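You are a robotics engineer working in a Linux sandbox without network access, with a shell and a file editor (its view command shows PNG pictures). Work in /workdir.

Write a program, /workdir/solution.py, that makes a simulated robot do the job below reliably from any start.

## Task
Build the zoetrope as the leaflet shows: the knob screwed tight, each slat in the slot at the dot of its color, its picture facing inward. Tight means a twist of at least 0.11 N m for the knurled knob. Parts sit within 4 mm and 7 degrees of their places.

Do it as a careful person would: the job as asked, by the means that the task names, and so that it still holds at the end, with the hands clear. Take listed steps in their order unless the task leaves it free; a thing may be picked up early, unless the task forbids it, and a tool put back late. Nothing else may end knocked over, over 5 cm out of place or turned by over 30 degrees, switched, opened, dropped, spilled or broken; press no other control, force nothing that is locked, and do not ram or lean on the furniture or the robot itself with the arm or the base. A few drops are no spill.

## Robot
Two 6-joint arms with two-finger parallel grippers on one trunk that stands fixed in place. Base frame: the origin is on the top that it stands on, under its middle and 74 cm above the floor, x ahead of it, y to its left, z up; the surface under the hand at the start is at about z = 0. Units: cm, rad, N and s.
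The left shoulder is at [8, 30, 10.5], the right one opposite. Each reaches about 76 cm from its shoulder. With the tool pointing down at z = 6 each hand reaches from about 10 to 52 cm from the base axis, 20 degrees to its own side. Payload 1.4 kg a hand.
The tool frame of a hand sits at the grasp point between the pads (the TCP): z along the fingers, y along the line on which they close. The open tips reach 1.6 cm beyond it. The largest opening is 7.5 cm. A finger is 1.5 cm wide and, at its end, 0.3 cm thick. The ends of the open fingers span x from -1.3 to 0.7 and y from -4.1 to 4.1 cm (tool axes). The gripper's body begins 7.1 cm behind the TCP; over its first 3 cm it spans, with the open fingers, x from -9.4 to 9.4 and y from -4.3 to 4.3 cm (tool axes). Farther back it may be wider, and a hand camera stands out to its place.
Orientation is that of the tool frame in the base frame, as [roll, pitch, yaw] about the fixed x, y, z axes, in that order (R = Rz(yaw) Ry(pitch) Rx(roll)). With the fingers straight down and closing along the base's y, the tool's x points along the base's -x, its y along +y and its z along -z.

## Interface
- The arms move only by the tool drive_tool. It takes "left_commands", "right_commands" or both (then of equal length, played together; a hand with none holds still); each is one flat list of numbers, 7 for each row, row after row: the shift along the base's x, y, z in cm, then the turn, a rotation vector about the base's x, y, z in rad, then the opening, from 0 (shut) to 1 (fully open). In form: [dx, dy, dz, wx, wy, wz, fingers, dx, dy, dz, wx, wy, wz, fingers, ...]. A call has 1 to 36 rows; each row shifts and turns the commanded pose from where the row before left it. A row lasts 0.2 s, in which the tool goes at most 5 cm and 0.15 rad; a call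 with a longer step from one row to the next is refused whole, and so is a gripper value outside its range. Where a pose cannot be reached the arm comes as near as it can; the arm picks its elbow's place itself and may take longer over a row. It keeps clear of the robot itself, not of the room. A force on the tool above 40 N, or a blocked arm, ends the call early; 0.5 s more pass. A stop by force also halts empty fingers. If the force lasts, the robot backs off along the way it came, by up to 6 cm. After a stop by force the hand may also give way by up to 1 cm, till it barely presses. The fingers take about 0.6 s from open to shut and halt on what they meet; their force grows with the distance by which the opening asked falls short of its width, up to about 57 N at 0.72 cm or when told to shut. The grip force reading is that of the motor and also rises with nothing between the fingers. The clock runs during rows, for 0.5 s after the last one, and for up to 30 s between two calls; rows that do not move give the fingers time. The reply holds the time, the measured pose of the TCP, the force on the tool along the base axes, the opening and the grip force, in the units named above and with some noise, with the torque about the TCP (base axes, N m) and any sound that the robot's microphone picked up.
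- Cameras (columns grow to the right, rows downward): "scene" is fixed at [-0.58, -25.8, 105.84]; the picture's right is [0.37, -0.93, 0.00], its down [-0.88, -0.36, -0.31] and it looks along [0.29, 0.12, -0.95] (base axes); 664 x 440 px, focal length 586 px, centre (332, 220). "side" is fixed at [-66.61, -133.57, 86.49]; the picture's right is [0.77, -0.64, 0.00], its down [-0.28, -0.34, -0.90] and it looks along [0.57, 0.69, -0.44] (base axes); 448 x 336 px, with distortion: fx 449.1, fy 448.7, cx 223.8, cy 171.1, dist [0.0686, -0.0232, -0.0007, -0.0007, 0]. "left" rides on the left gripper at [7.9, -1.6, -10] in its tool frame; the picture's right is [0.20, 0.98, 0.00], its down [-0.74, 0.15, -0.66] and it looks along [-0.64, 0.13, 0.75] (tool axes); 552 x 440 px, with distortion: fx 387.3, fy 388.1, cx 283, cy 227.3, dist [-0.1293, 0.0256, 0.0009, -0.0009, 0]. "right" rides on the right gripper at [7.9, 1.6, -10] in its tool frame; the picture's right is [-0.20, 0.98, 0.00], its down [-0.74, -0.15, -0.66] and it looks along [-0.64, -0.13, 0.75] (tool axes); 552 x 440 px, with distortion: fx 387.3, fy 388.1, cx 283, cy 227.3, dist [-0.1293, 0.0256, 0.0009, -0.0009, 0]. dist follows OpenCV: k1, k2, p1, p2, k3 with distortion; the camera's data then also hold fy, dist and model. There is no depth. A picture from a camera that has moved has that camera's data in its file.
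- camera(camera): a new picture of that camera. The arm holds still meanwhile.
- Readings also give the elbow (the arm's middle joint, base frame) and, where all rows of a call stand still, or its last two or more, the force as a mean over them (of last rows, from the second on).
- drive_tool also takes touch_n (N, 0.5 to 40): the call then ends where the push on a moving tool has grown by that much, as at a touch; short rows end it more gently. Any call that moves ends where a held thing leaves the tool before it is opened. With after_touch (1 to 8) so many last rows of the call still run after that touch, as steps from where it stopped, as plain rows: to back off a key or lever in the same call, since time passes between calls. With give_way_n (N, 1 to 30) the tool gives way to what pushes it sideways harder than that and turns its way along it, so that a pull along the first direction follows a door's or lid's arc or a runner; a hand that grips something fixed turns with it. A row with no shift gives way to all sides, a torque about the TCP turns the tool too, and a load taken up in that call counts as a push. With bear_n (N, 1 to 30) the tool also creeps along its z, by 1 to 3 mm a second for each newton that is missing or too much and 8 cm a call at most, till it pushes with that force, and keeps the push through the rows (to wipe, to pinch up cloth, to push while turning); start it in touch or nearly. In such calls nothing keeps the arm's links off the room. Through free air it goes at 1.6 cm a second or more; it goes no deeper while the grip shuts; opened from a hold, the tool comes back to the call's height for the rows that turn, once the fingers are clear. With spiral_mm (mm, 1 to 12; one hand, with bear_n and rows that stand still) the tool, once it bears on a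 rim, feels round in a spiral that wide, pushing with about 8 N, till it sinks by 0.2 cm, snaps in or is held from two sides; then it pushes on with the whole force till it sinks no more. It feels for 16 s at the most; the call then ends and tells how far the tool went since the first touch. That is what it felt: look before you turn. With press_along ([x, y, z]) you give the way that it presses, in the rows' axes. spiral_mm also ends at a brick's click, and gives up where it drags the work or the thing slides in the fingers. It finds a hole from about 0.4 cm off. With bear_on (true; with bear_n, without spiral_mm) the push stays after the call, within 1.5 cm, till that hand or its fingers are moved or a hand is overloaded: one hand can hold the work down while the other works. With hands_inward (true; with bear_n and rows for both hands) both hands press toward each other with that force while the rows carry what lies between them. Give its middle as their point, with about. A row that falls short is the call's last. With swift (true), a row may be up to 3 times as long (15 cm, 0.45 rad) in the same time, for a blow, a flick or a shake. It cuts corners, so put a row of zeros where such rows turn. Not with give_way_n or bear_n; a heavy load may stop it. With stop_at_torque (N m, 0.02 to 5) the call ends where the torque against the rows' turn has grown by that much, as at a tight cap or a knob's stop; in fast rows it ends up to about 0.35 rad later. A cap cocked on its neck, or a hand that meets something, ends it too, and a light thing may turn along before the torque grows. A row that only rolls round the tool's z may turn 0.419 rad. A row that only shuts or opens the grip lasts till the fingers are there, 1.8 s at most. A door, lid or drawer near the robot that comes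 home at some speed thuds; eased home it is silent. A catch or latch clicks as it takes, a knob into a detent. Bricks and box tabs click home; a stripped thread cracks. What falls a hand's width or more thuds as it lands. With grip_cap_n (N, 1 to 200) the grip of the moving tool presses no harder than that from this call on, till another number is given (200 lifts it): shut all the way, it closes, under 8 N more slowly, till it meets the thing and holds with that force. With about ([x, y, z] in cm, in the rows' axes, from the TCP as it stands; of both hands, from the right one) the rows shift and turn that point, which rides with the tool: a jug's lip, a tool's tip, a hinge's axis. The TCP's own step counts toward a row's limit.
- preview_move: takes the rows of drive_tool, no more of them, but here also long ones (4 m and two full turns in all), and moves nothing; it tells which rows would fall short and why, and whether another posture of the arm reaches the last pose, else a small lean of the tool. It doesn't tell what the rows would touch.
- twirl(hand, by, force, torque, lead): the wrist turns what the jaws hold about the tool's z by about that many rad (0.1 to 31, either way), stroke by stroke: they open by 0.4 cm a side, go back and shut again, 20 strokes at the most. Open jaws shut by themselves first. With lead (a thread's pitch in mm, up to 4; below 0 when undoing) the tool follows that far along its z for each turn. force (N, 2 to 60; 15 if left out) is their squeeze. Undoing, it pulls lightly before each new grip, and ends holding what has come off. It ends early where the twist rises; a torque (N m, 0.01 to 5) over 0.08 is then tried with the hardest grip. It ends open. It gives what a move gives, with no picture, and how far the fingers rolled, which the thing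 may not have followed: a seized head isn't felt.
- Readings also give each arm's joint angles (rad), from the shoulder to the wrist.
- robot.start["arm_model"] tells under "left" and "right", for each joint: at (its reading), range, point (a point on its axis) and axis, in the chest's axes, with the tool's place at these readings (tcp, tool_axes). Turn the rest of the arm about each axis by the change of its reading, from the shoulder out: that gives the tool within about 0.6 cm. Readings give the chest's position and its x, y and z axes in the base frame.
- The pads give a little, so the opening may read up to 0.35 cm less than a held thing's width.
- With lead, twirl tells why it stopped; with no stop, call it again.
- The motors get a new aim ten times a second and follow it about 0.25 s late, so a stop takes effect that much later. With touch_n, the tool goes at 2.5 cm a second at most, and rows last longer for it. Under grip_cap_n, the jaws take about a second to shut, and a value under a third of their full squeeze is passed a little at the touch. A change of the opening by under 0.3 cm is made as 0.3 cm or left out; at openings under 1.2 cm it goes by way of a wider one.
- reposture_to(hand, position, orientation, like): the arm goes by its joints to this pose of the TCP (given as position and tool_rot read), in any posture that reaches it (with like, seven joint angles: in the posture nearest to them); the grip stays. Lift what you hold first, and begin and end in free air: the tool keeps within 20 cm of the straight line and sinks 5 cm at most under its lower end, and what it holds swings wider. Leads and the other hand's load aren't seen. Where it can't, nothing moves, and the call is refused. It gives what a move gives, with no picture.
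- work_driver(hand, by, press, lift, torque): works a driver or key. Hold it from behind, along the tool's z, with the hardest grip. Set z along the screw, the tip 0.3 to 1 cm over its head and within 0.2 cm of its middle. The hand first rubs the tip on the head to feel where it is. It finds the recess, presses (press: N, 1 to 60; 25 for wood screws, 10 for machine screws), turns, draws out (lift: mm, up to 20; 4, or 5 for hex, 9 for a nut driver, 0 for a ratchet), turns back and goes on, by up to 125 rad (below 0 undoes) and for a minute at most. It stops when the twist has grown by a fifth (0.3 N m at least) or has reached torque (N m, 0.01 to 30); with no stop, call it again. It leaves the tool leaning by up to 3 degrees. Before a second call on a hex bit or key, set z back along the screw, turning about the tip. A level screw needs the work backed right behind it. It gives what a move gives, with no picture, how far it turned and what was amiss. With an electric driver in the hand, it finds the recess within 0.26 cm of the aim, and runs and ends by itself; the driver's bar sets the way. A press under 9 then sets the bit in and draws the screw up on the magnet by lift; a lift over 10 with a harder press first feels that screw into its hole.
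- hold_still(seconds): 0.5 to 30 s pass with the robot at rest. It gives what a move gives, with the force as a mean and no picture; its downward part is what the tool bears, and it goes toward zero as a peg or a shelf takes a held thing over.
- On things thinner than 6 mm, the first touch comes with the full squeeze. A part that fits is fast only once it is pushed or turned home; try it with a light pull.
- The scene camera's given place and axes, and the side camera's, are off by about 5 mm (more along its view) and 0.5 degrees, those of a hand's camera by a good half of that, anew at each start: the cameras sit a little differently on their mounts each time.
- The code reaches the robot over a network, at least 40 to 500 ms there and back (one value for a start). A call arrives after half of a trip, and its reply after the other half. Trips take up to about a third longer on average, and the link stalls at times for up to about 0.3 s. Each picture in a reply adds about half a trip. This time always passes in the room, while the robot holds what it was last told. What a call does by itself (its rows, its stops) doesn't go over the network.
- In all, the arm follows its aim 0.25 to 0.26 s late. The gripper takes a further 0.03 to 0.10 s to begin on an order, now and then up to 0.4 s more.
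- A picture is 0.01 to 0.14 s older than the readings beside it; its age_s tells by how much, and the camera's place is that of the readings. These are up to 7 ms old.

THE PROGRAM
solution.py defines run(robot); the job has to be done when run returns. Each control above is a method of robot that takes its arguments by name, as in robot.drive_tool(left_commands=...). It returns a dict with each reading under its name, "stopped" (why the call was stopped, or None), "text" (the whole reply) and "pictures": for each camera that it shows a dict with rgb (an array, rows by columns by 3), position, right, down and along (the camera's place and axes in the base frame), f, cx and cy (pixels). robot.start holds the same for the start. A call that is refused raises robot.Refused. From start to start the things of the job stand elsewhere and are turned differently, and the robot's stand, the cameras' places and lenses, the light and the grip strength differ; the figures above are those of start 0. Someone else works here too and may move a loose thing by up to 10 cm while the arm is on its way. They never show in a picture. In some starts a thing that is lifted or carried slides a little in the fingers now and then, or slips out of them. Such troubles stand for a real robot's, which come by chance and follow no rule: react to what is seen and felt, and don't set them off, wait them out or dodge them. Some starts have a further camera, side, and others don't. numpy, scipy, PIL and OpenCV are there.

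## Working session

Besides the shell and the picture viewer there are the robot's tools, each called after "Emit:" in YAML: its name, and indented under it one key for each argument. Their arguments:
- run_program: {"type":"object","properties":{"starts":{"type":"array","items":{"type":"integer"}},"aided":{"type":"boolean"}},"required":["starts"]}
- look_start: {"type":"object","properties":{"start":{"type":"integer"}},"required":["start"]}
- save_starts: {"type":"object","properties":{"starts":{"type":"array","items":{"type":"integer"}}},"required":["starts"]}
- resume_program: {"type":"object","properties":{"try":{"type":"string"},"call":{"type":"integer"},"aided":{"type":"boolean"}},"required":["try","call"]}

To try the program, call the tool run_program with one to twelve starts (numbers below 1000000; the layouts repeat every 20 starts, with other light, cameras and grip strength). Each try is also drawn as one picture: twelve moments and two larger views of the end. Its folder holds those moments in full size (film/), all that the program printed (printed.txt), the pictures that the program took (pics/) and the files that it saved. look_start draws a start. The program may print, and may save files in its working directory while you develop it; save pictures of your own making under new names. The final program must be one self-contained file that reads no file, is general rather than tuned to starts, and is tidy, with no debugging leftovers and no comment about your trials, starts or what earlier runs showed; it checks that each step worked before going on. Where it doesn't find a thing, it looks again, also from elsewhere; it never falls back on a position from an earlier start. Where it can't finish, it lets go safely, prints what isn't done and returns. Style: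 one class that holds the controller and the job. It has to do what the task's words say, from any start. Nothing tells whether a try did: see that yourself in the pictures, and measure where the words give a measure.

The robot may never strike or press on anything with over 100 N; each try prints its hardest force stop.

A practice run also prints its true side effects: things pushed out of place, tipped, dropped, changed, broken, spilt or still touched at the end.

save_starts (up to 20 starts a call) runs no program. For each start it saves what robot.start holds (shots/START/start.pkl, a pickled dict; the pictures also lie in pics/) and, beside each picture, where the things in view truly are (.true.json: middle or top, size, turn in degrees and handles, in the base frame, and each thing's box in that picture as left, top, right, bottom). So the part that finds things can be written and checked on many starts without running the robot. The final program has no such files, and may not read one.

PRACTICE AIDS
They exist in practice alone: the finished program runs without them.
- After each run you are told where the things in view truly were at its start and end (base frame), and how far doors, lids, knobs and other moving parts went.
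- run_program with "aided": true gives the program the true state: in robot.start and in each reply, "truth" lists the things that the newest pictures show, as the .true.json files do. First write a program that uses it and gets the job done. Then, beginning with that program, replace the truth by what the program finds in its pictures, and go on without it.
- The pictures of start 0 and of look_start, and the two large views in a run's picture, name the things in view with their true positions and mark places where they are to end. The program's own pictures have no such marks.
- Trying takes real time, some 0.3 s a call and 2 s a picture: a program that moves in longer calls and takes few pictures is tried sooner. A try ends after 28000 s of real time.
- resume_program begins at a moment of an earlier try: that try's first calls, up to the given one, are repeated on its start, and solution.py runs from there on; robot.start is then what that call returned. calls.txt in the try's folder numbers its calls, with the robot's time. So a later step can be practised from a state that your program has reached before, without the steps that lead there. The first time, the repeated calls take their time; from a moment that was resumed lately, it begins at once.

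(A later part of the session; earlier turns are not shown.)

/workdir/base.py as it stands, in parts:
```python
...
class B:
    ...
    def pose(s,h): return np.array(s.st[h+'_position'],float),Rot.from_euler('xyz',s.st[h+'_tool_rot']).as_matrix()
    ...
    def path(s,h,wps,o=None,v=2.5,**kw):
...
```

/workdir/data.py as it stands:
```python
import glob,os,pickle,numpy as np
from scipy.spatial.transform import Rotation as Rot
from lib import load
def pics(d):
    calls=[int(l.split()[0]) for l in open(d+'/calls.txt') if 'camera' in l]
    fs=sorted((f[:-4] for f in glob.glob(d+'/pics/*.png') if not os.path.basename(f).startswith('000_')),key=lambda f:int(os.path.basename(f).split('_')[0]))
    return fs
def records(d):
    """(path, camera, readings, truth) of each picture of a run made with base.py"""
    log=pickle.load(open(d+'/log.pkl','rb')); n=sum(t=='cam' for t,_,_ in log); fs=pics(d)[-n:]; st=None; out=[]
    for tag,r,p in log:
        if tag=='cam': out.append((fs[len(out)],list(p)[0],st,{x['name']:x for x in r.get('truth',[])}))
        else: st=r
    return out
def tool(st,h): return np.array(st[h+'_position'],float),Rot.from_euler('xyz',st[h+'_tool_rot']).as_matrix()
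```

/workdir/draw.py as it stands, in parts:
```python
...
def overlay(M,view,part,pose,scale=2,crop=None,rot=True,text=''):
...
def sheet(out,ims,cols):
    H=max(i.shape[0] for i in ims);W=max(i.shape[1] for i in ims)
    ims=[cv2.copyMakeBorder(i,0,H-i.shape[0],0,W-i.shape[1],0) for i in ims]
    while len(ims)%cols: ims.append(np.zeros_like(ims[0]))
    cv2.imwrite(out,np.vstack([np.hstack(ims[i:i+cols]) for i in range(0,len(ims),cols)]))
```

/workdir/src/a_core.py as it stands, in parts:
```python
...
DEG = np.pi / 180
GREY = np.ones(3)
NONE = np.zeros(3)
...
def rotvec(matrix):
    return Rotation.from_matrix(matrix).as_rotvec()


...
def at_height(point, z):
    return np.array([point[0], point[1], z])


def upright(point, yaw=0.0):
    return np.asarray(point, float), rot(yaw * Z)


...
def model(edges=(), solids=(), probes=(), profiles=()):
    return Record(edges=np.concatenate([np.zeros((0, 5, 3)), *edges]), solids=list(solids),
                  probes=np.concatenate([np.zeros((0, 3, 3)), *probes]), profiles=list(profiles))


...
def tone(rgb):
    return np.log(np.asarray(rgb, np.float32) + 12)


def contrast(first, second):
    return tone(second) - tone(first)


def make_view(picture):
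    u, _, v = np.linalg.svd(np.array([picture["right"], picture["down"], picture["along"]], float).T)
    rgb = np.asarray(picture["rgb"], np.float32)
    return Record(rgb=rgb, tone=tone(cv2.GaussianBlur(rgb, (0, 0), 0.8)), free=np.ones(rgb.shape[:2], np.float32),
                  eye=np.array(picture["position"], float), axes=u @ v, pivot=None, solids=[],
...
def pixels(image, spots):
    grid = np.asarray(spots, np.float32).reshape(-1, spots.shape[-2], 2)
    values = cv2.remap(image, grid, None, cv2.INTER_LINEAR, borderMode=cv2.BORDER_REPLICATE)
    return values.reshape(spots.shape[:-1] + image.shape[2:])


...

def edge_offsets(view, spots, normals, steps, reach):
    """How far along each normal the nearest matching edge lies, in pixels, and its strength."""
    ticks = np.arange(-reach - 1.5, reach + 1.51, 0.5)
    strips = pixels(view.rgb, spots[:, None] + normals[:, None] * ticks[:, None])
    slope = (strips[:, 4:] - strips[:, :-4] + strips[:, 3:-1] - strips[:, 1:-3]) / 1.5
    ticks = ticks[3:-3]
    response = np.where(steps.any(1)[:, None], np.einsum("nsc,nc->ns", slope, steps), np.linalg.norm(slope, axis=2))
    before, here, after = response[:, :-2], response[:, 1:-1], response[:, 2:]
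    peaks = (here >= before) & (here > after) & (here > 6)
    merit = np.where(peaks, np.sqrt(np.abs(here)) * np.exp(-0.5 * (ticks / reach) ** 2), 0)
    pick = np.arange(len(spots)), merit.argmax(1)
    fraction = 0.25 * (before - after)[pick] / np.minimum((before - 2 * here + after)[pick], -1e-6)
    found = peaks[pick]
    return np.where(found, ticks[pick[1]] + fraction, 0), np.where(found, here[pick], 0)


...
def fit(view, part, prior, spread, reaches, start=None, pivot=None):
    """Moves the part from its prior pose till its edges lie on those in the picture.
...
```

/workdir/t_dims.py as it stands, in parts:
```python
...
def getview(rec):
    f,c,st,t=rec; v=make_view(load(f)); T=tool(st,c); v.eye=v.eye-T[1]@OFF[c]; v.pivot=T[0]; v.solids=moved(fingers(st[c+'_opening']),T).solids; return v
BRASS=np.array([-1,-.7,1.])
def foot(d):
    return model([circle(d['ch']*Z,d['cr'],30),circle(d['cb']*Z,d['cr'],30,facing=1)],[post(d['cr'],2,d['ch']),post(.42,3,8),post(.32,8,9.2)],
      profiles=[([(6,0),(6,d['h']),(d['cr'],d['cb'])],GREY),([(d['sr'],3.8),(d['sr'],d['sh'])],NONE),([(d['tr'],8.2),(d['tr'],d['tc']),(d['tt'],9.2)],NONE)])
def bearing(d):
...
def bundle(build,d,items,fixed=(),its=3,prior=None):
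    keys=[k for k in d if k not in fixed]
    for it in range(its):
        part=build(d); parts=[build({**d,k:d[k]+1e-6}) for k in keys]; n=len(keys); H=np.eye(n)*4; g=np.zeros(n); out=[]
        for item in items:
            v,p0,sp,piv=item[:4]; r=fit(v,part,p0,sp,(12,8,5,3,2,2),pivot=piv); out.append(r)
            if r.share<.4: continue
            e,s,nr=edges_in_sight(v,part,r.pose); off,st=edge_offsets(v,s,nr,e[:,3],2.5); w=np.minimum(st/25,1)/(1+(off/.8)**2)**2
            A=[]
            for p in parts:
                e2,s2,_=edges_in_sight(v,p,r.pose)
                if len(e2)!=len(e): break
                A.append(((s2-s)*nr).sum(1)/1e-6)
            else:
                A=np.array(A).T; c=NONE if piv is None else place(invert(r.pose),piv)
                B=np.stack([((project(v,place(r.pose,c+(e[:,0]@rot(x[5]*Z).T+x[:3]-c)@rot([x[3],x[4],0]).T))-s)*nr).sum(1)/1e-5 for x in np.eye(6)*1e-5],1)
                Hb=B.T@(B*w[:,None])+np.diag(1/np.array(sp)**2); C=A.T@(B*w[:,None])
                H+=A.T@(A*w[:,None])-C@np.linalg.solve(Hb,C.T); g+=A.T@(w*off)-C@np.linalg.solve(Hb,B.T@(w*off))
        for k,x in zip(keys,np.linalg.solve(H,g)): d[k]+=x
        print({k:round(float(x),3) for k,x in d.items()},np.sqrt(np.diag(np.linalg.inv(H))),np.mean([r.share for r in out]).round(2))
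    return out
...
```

View /workdir/v/a.png

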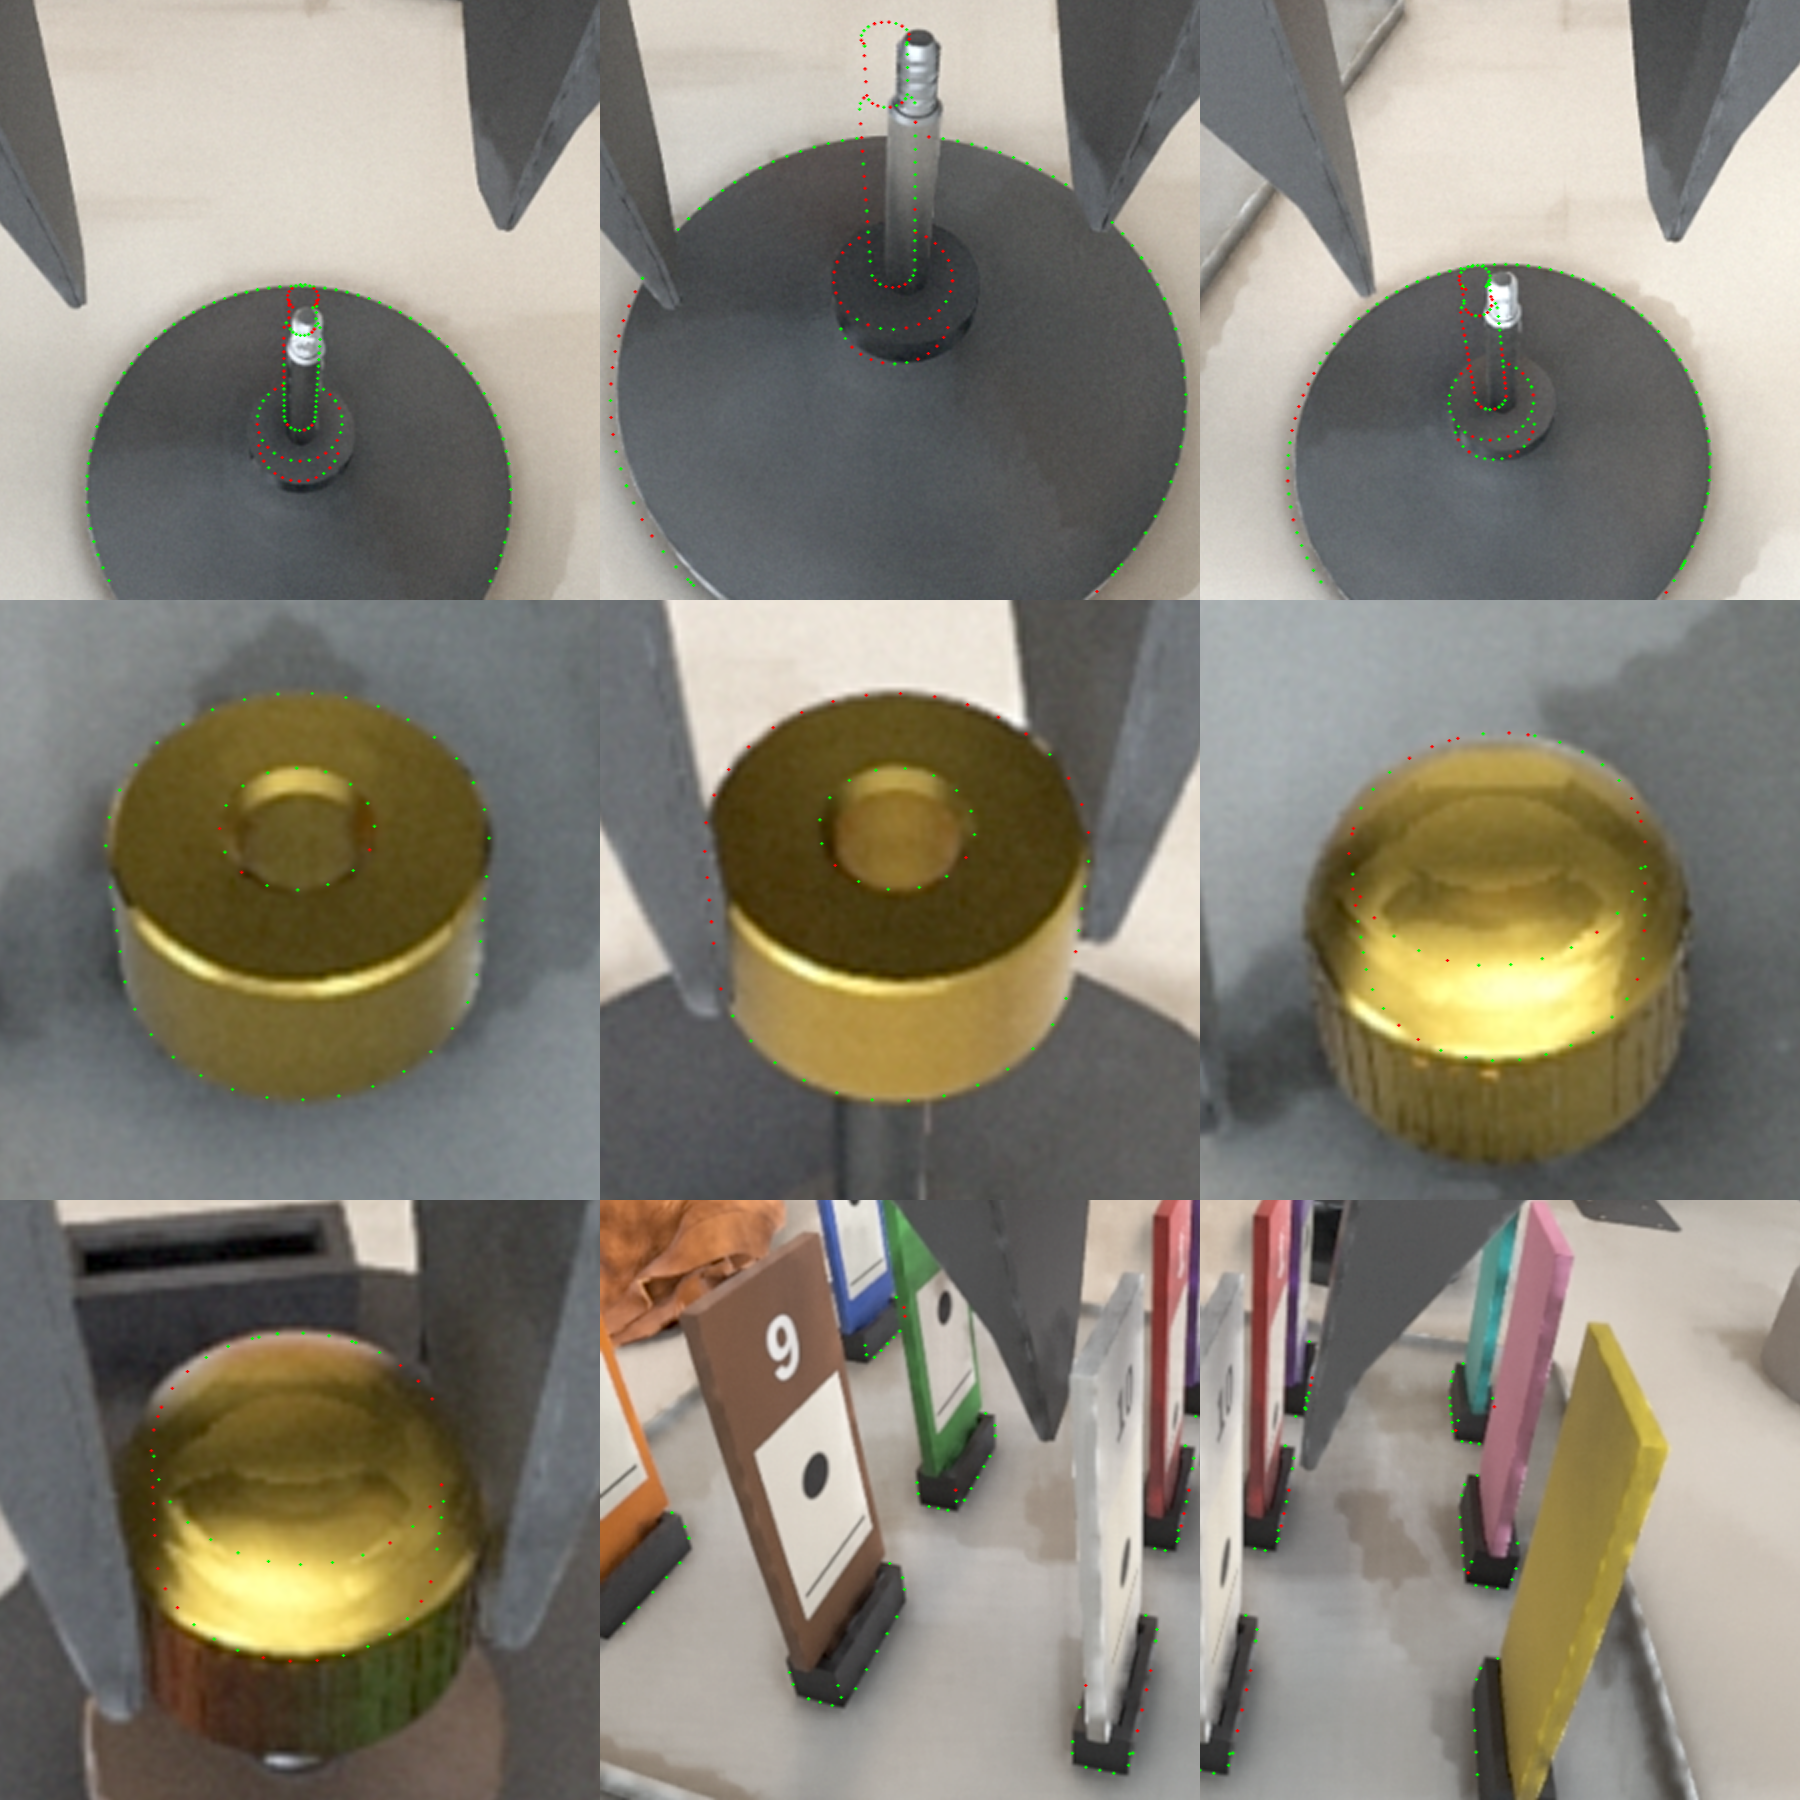

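```bash
cd /workdir && python3 - <<'EOF'
s=open('src/a_core.py').read()
old=s[s.index('def edge_offsets'):s.index('    before, here, after')]
new='''def edge_offsets(view, spots, normals, steps, reach):
    """How far along each normal the nearest matching edge lies, in pixels, and its strength.

    From afar only the expected step in colour counts; close by, any step that doesn't contradict it.
    """
    ticks = np.arange(-reach - 1.5, reach + 1.51, 0.5)
    strips = pixels(view.rgb, spots[:, None] + normals[:, None] * ticks[:, None])
    slope, tone_slope = ((s[:, 4:] - s[:, :-4] + s[:, 3:-1] - s[:, 1:-3]) / 1.5 for s in (strips, tone(strips)))
    ticks = ticks[3:-3]
    response = 100 * np.einsum("nsc,nc->ns", tone_slope, steps)
    if reach <= 4:
        response = np.linalg.norm(slope, axis=2) * (cv2.blur(response, (3, 1)) >= 0)
'''
s=s.replace(old,new)
s=s.replace('''def contrast(first, second):
    return tone(second) - tone(first)
''','''def contrast(first, second):
    return tone(second) - tone(first)


def hue_step(colour):
    """The step from a colour to any grey, brightness aside."""
    return tone(colour).mean() - tone(colour)
''')
open('src/a_core.py','w').write(s)
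s=open('t_dims.py').read()
s=s.replace("BRASS=np.array([-1,-.7,1.])","BRASS=hue_step([150,120,30])")
s=s.replace("(12,8,5,3,2,2)","(14,10,6,5,4,3,2,2)").replace("cr=1.1","cr=1.35").replace("(d['tt'],9.2)],NONE)","(d['tt'],9.2)],-GREY)")
open('t_dims.py','w').write(s)
EOF
python3 t_dims.py
```

```text
[3, 7, 14, 16, 19, 22, 25, 28, 30, 34, 36, 38, 40, 42, 45, 47, 49, 51, 54, 56, 58, 60, 63, 66, 69, 72, 74, 78, 80, 82, 84, 86, 89, 91, 93, 96, 98, 100, 103, 106, 109, 112, 114, 118, 120, 122, 124, 126, 128, 131, 134, 136]
{'h': 0.797, 'cr': 1.358, 'ch': 3.524, 'cb': 2.27, 'sr': 0.403, 'sh': 7.862, 'tr': 0.306, 'tc': 9.109, 'tt': 0.18} [0.053 0.011 0.048 0.074 0.005 0.069 0.012 0.078 0.08 ] 0.75
{'h': 0.791, 'cr': 1.366, 'ch': 3.546, 'cb': 2.33, 'sr': 0.405, 'sh': 7.832, 'tr': 0.307, 'tc': 9.139, 'tt': 0.213} [0.053 0.01  0.043 0.051 0.005 0.07  0.011 0.07  0.422] 0.78
{'h': 0.803, 'cr': 1.371, 'ch': 3.563, 'cb': 2.355, 'sr': 0.406, 'sh': 7.816, 'tr': 0.309, 'tc': 9.146, 'tt': 0.213} [0.063 0.01  0.043 0.049 0.006 0.061 0.009 0.043 0.5  ] 0.73
{'h': 0.891, 'cr': 1.377, 'ch': 3.602, 'cb': 2.437, 'sr': 0.404, 'sh': 7.841, 'tr': 0.307, 'tc': 9.172, 'tt': 0.213} [0.065 0.01  0.041 0.062 0.008 0.062 0.009 0.044 0.5  ] 0.73
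[-0.534 -0.566  0.162] [-0.145  1.459 -0.   ] 0.8248587570621468 [0.025 0.015 0.033 0.001 0.002 0.01 ]
[-0.497 -0.3    0.382] [-2.878  0.389  0.   ] 0.5921787709497207 [0.022 0.01  0.021 0.002 0.003 0.01 ]
[-0.141 -0.603  0.297] [-1.013  2.05   0.   ] 0.6737967914438503 [0.018 0.01  0.016 0.002 0.003 0.01 ]
[-0.386 -0.765  0.213] [ 0.108  0.317 -0.   ] 0.8296703296703297 [0.032 0.02  0.035 0.002 0.003 0.01 ]
{'r': 1.25, 'h': 1.399, 'c': 0.053, 'hole': 0.517} [0.043 0.027 0.008] 0.78
{'r': 1.25, 'h': 1.411, 'c': 0.057, 'hole': 0.511} [0.038 0.025 0.007] 0.81
{'r': 1.25, 'h': 1.42, 'c': 0.06, 'hole': 0.509} [0.039 0.026 0.007] 0.82
{'r': 1.25, 'h': 1.421, 'c': 0.062, 'hole': 0.508} [0.041 0.026 0.007] 0.81
[-0.272  0.454 -0.108] [ 0.123  0.462 11.628] [-1.469 -1.751 -0.   ] 0.81 [0.074 0.029 0.196 0.031 0.035 0.01 ]
[-0.447  0.446  0.377] [0.416 0.494 4.403] [ 0.27   1.732 -0.   ] 0.95 [0.05  0.031 0.077 0.021 0.021 0.01 ]
[-0.37   0.334  0.273] [0.458 0.333 1.547] [ 1.28  2.48 -0.  ] 0.93 [0.044 0.027 0.049 0.022 0.02  0.01 ]
[-0.022  0.221 -0.163] [ 0.148 -0.121  1.972] [ 0.187  0.304 -0.   ] 0.77 [0.066 0.022 0.076 0.022 0.022 0.01 ]
[ 1.222  0.11  -2.697] [-1.022 -0.385  4.508] [0.527 0.609 0.   ] 0.42 [0.179 0.098 0.239 0.042 0.047 0.01 ]
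[-0.072 -0.77   0.422] [0.433 0.062 1.557] [-0.514  2.038  0.   ] 0.86 [0.043 0.026 0.047 0.02  0.019 0.01 ]
[ 0.021 -0.8    0.452] [0.488 0.03  1.509] [-0.635  2.304  0.   ] 0.86 [0.043 0.029 0.048 0.019 0.019 0.01 ]
[-0.052 -0.748  0.443] [0.475 0.036 1.508] [-0.447  2.345 -0.   ] 0.86 [0.045 0.029 0.049 0.02  0.019 0.01 ]
{'r': 1.3, 'h': 1.496, 'top': 1.949, 'p': 0.783} [0.044 0.136 0.329] 0.76
{'r': 1.3, 'h': 1.487, 'top': 1.855, 'p': 0.636} [0.044 0.131 0.318] 0.71
{'r': 1.3, 'h': 1.467, 'top': 1.754, 'p': 0.517} [0.043 0.128 0.313] 0.73
{'r': 1.3, 'h': 1.44, 'top': 1.647, 'p': 0.391} [0.039 0.124 0.307] 0.75
[-0.037  0.686 -0.207] [ 0.249  0.991 11.704] [-0.219 -1.47   0.   ] 0.93 [0.047 0.022 0.15  0.024 0.02  0.01 ]
[ 1.533  0.293 -2.146] [-1.546  0.342  6.893] [-1.329 -2.814  0.   ] 0.64 [0.099 0.042 0.151 0.026 0.034 0.01 ]
[ 2.234  0.183 -2.319] [-2.201  0.171  4.172] [0.405 3.164 0.   ] 0.66 [0.088 0.037 0.118 0.023 0.021 0.01 ]
[ 1.739  0.292 -1.926] [-1.804 -0.327  3.778] [1.74 1.07 0.  ] 0.63 [0.079 0.03  0.115 0.019 0.026 0.01 ]
[ 0.197  0.475 -0.058] [-0.229 -0.179  1.924] [-0.194 -2.472 -0.   ] 0.76 [0.04  0.021 0.06  0.018 0.013 0.01 ]
[ 2.539 -0.021 -2.448] [-2.433 -0.594  4.36 ] [-1.026  2.175  0.   ] 0.68 [0.077 0.047 0.114 0.024 0.02  0.01 ]
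[ 2.317 -0.045 -2.179] [-2.266 -0.498  4.096] [-1.37   2.836  0.   ] 0.86 [0.076 0.04  0.108 0.024 0.019 0.01 ]
[ 2.36  -0.134 -2.19 ] [-2.256 -0.507  4.121] [-0.249  2.688  0.   ] 0.77 [0.08  0.04  0.12  0.022 0.02  0.01 ]
[ 2.426 -0.025 -2.314] [-2.369 -0.445  4.254] [-0.203  2.431  0.   ] 0.8 [0.072 0.038 0.104 0.022 0.018 0.01 ]
{'w': 0.598, 'l': 1.696, 'h': 1.267} [0.007 0.013 0.03 ] 0.88
{'w': 0.608, 'l': 1.7, 'h': 1.27} [0.005 0.01  0.025] 0.9
{'w': 0.611, 'l': 1.7, 'h': 1.272} [0.005 0.01  0.024] 0.9
{'w': 0.612, 'l': 1.699, 'h': 1.273} [0.005 0.01  0.024] 0.89
[-0.304  0.637 -0.464] [ 2.111  0.886 -0.027] 0.8727272727272727 96 [0.04  0.046 0.039 0.004 0.003 0.002]
[-0.235  0.503 -0.472] [2.125 0.907 0.024] 0.8790322580645161 109 [0.022 0.025 0.026 0.003 0.002 0.001]
[-0.221  0.532 -0.476] [ 2.135  0.946 -0.03 ] 0.9285714285714286 117 [0.022 0.024 0.026 0.003 0.002 0.001]
[-0.263  0.591 -0.454] [ 2.158  0.956 -0.029] 0.8925619834710744 108 [0.03  0.035 0.034 0.003 0.002 0.001]
```

View /workdir/v/a.png

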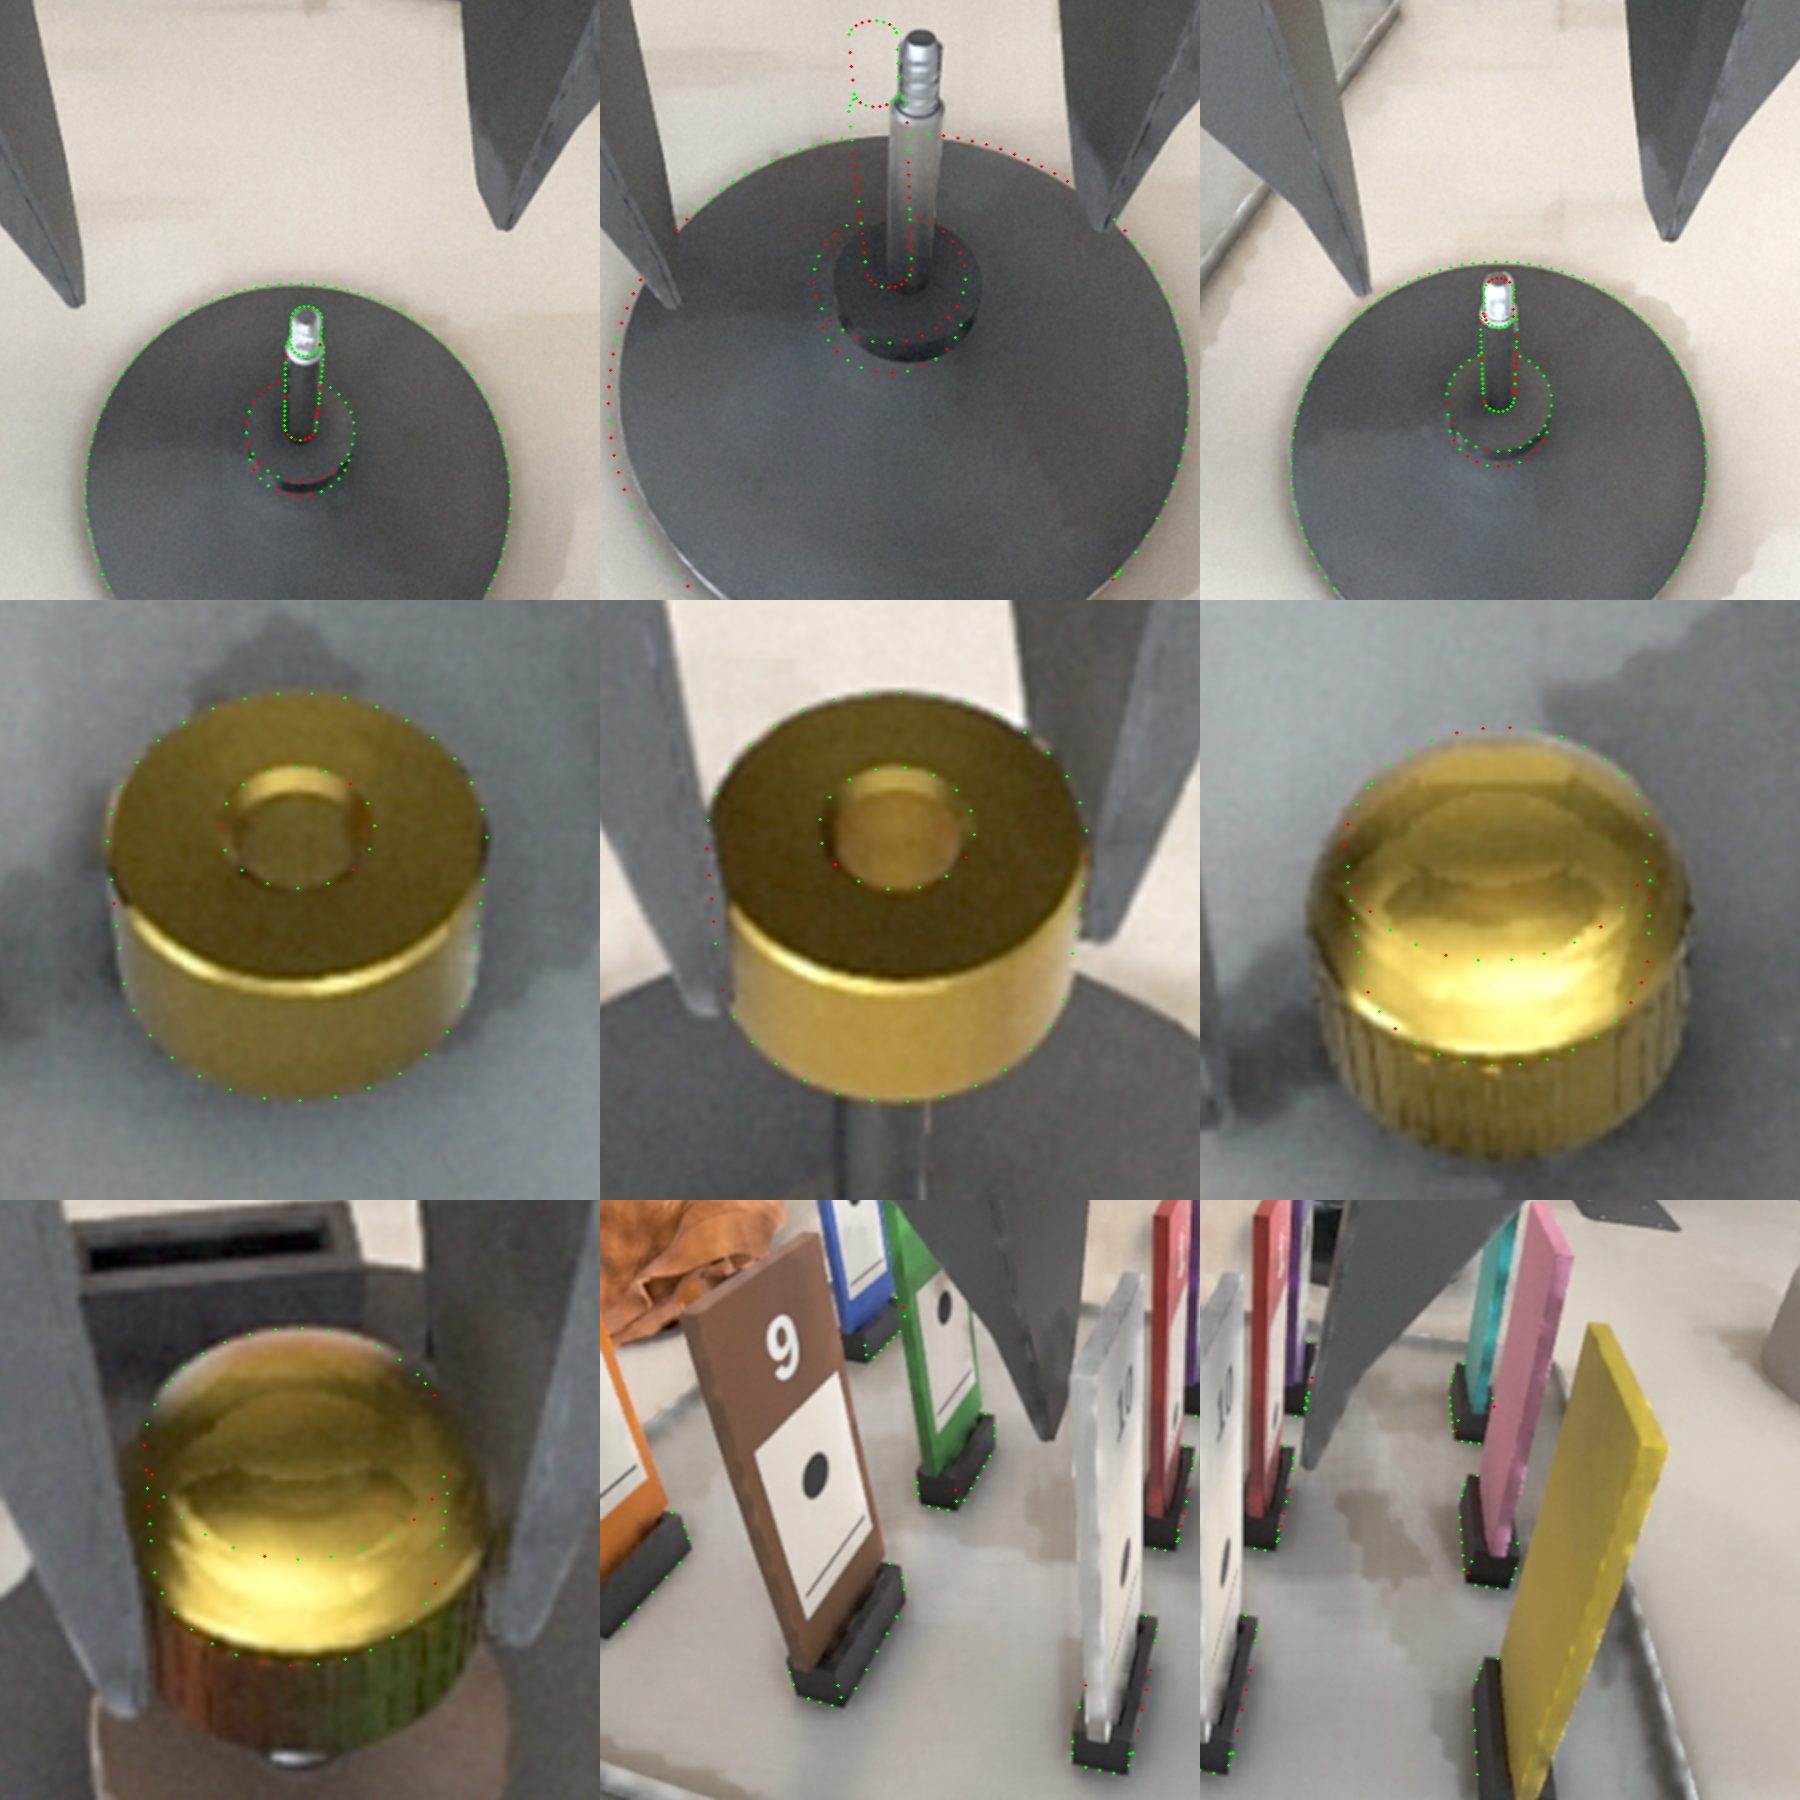

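```bash
cd /workdir && cat > t_foot.py <<'EOF'
from t_dims import *
R4={int(os.path.basename(r[0])[:3]):r for r in records('runs/004_start0') if r[1]!='scene'}; K=sorted(R4)
def T(r,n): t=r[3][n]; return at_height(t['centre'],t['foot_top_z'][0])
ims=[]
for h in(.4,.8,1.2):
  d=dict(h=h,cr=1.35,ch=3.5,cb=2.2,sr=.4,sh=7.9,tr=.3,tc=9.08,tt=.2)
  rim=model(profiles=[([(6,0),(6,h),(1.35,2.2)],GREY)])
  for k in K[:4]+[40]:
    v=getview(R4[k]); p=upright(T(R4[k],'zoetrope foot'))
    for reaches in((14,10,6,5),(14,10,6,5,4,3,2,2)):
        r=fit(v,rim,p,[2,2,1,.08,.08,.01],reaches,pivot=v.pivot); print(h,k,r.pose[0]-p[0],rotvec(r.pose[1])/DEG,round(r.share,2),r.doubt)
    if h==.8: ims.append(overlay(M,v,foot(d),r.pose,2,(600,600)))
sheet('v/a.png',ims,3)
EOF
python3 t_foot.py
```

```text
0.4 3 [-0.478 -0.559  0.553] [-0.258  2.566 -0.   ] 1.0 [0.22  0.157 0.04  0.011 0.016 0.01 ]
0.4 3 [-0.481 -0.562  0.588] [-0.163  2.58  -0.   ] 1.0 [0.223 0.159 0.04  0.011 0.016 0.01 ]
0.4 7 [-0.228 -0.393  0.619] [-0.269  2.269 -0.   ] 0.96 [0.039 0.033 0.023 0.005 0.006 0.01 ]
0.4 7 [-0.231 -0.395  0.638] [-0.218  2.273 -0.   ] 0.96 [0.04  0.033 0.023 0.005 0.006 0.01 ]
0.4 14 [-0.13  -0.615  0.703] [-0.599  2.395 -0.   ] 0.94 [0.034 0.032 0.024 0.005 0.006 0.01 ]
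0.4 14 [-0.135 -0.619  0.72 ] [-0.526  2.342 -0.   ] 0.95 [0.036 0.033 0.025 0.005 0.006 0.01 ]
0.4 16 [-0.333 -0.751  0.67 ] [-0.41   2.403 -0.   ] 1.0 [0.154 0.116 0.05  0.009 0.012 0.01 ]
0.4 16 [-0.334 -0.755  0.707] [-0.344  2.488  0.   ] 1.0 [0.156 0.117 0.051 0.009 0.012 0.01 ]
0.4 40 [-0.264 -0.735  0.688] [-0.397  2.298 -0.   ] 0.87 [0.187 0.122 0.036 0.01  0.015 0.01 ]
0.4 40 [-0.267 -0.738  0.72 ] [-0.316  2.288 -0.   ] 0.86 [0.199 0.126 0.036 0.01  0.016 0.01 ]
0.8 3 [-0.496 -0.561  0.154] [-0.263  2.565 -0.   ] 1.0 [0.22  0.158 0.04  0.011 0.016 0.01 ]
0.8 3 [-0.499 -0.563  0.189] [-0.16  2.6  -0.  ] 1.0 [0.223 0.159 0.04  0.011 0.016 0.01 ]
0.8 7 [-0.243 -0.395  0.219] [-0.26   2.286 -0.   ] 0.96 [0.044 0.033 0.023 0.005 0.007 0.01 ]
0.8 7 [-0.246 -0.397  0.238] [-0.207  2.286 -0.   ] 0.96 [0.045 0.034 0.024 0.005 0.007 0.01 ]
0.8 14 [-0.141 -0.618  0.301] [-0.579  2.431 -0.   ] 0.89 [0.043 0.036 0.025 0.005 0.007 0.01 ]
0.8 14 [-0.15  -0.624  0.317] [-0.453  2.307 -0.   ] 0.91 [0.046 0.037 0.026 0.005 0.007 0.01 ]
0.8 16 [-0.349 -0.754  0.271] [-0.405  2.412 -0.   ] 1.0 [0.155 0.115 0.05  0.009 0.012 0.01 ]
0.8 16 [-0.353 -0.757  0.308] [-0.355  2.466 -0.   ] 1.0 [0.157 0.116 0.051 0.009 0.012 0.01 ]
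0.8 40 [-0.28  -0.737  0.289] [-0.405  2.315 -0.   ] 0.87 [0.187 0.122 0.036 0.01  0.015 0.01 ]
0.8 40 [-0.283 -0.74   0.321] [-0.322  2.302 -0.   ] 0.86 [0.198 0.126 0.036 0.01  0.016 0.01 ]
1.2 3 [-0.513 -0.562 -0.245] [-0.27   2.586  0.   ] 1.0 [0.22  0.157 0.04  0.011 0.015 0.01 ]
1.2 3 [-0.517 -0.564 -0.21 ] [-0.161  2.601  0.   ] 1.0 [0.223 0.159 0.04  0.011 0.016 0.01 ]
1.2 7 [-0.257 -0.396 -0.181] [-0.276  2.28  -0.   ] 0.95 [0.045 0.034 0.023 0.005 0.007 0.01 ]
1.2 7 [-0.261 -0.398 -0.162] [-0.219  2.291 -0.   ] 0.95 [0.046 0.034 0.024 0.005 0.007 0.01 ]
1.2 14 [-0.163 -0.625 -0.104] [-0.505  2.251 -0.   ] 0.86 [0.047 0.037 0.026 0.005 0.007 0.01 ]
1.2 14 [-0.17  -0.629 -0.085] [-0.435  2.21   0.   ] 0.87 [0.048 0.037 0.026 0.005 0.007 0.01 ]
1.2 16 [-0.371 -0.757 -0.126] [-0.43   2.357 -0.   ] 1.0 [0.158 0.116 0.049 0.009 0.012 0.01 ]
1.2 16 [-0.373 -0.76  -0.089] [-0.377  2.445 -0.   ] 0.99 [0.161 0.117 0.051 0.009 0.012 0.01 ]
1.2 40 [-0.296 -0.74  -0.111] [-0.404  2.309 -0.   ] 0.87 [0.187 0.122 0.036 0.01  0.015 0.01 ]
1.2 40 [-0.299 -0.742 -0.078] [-0.323  2.31  -0.   ] 0.86 [0.198 0.125 0.036 0.01  0.016 0.01 ]
```

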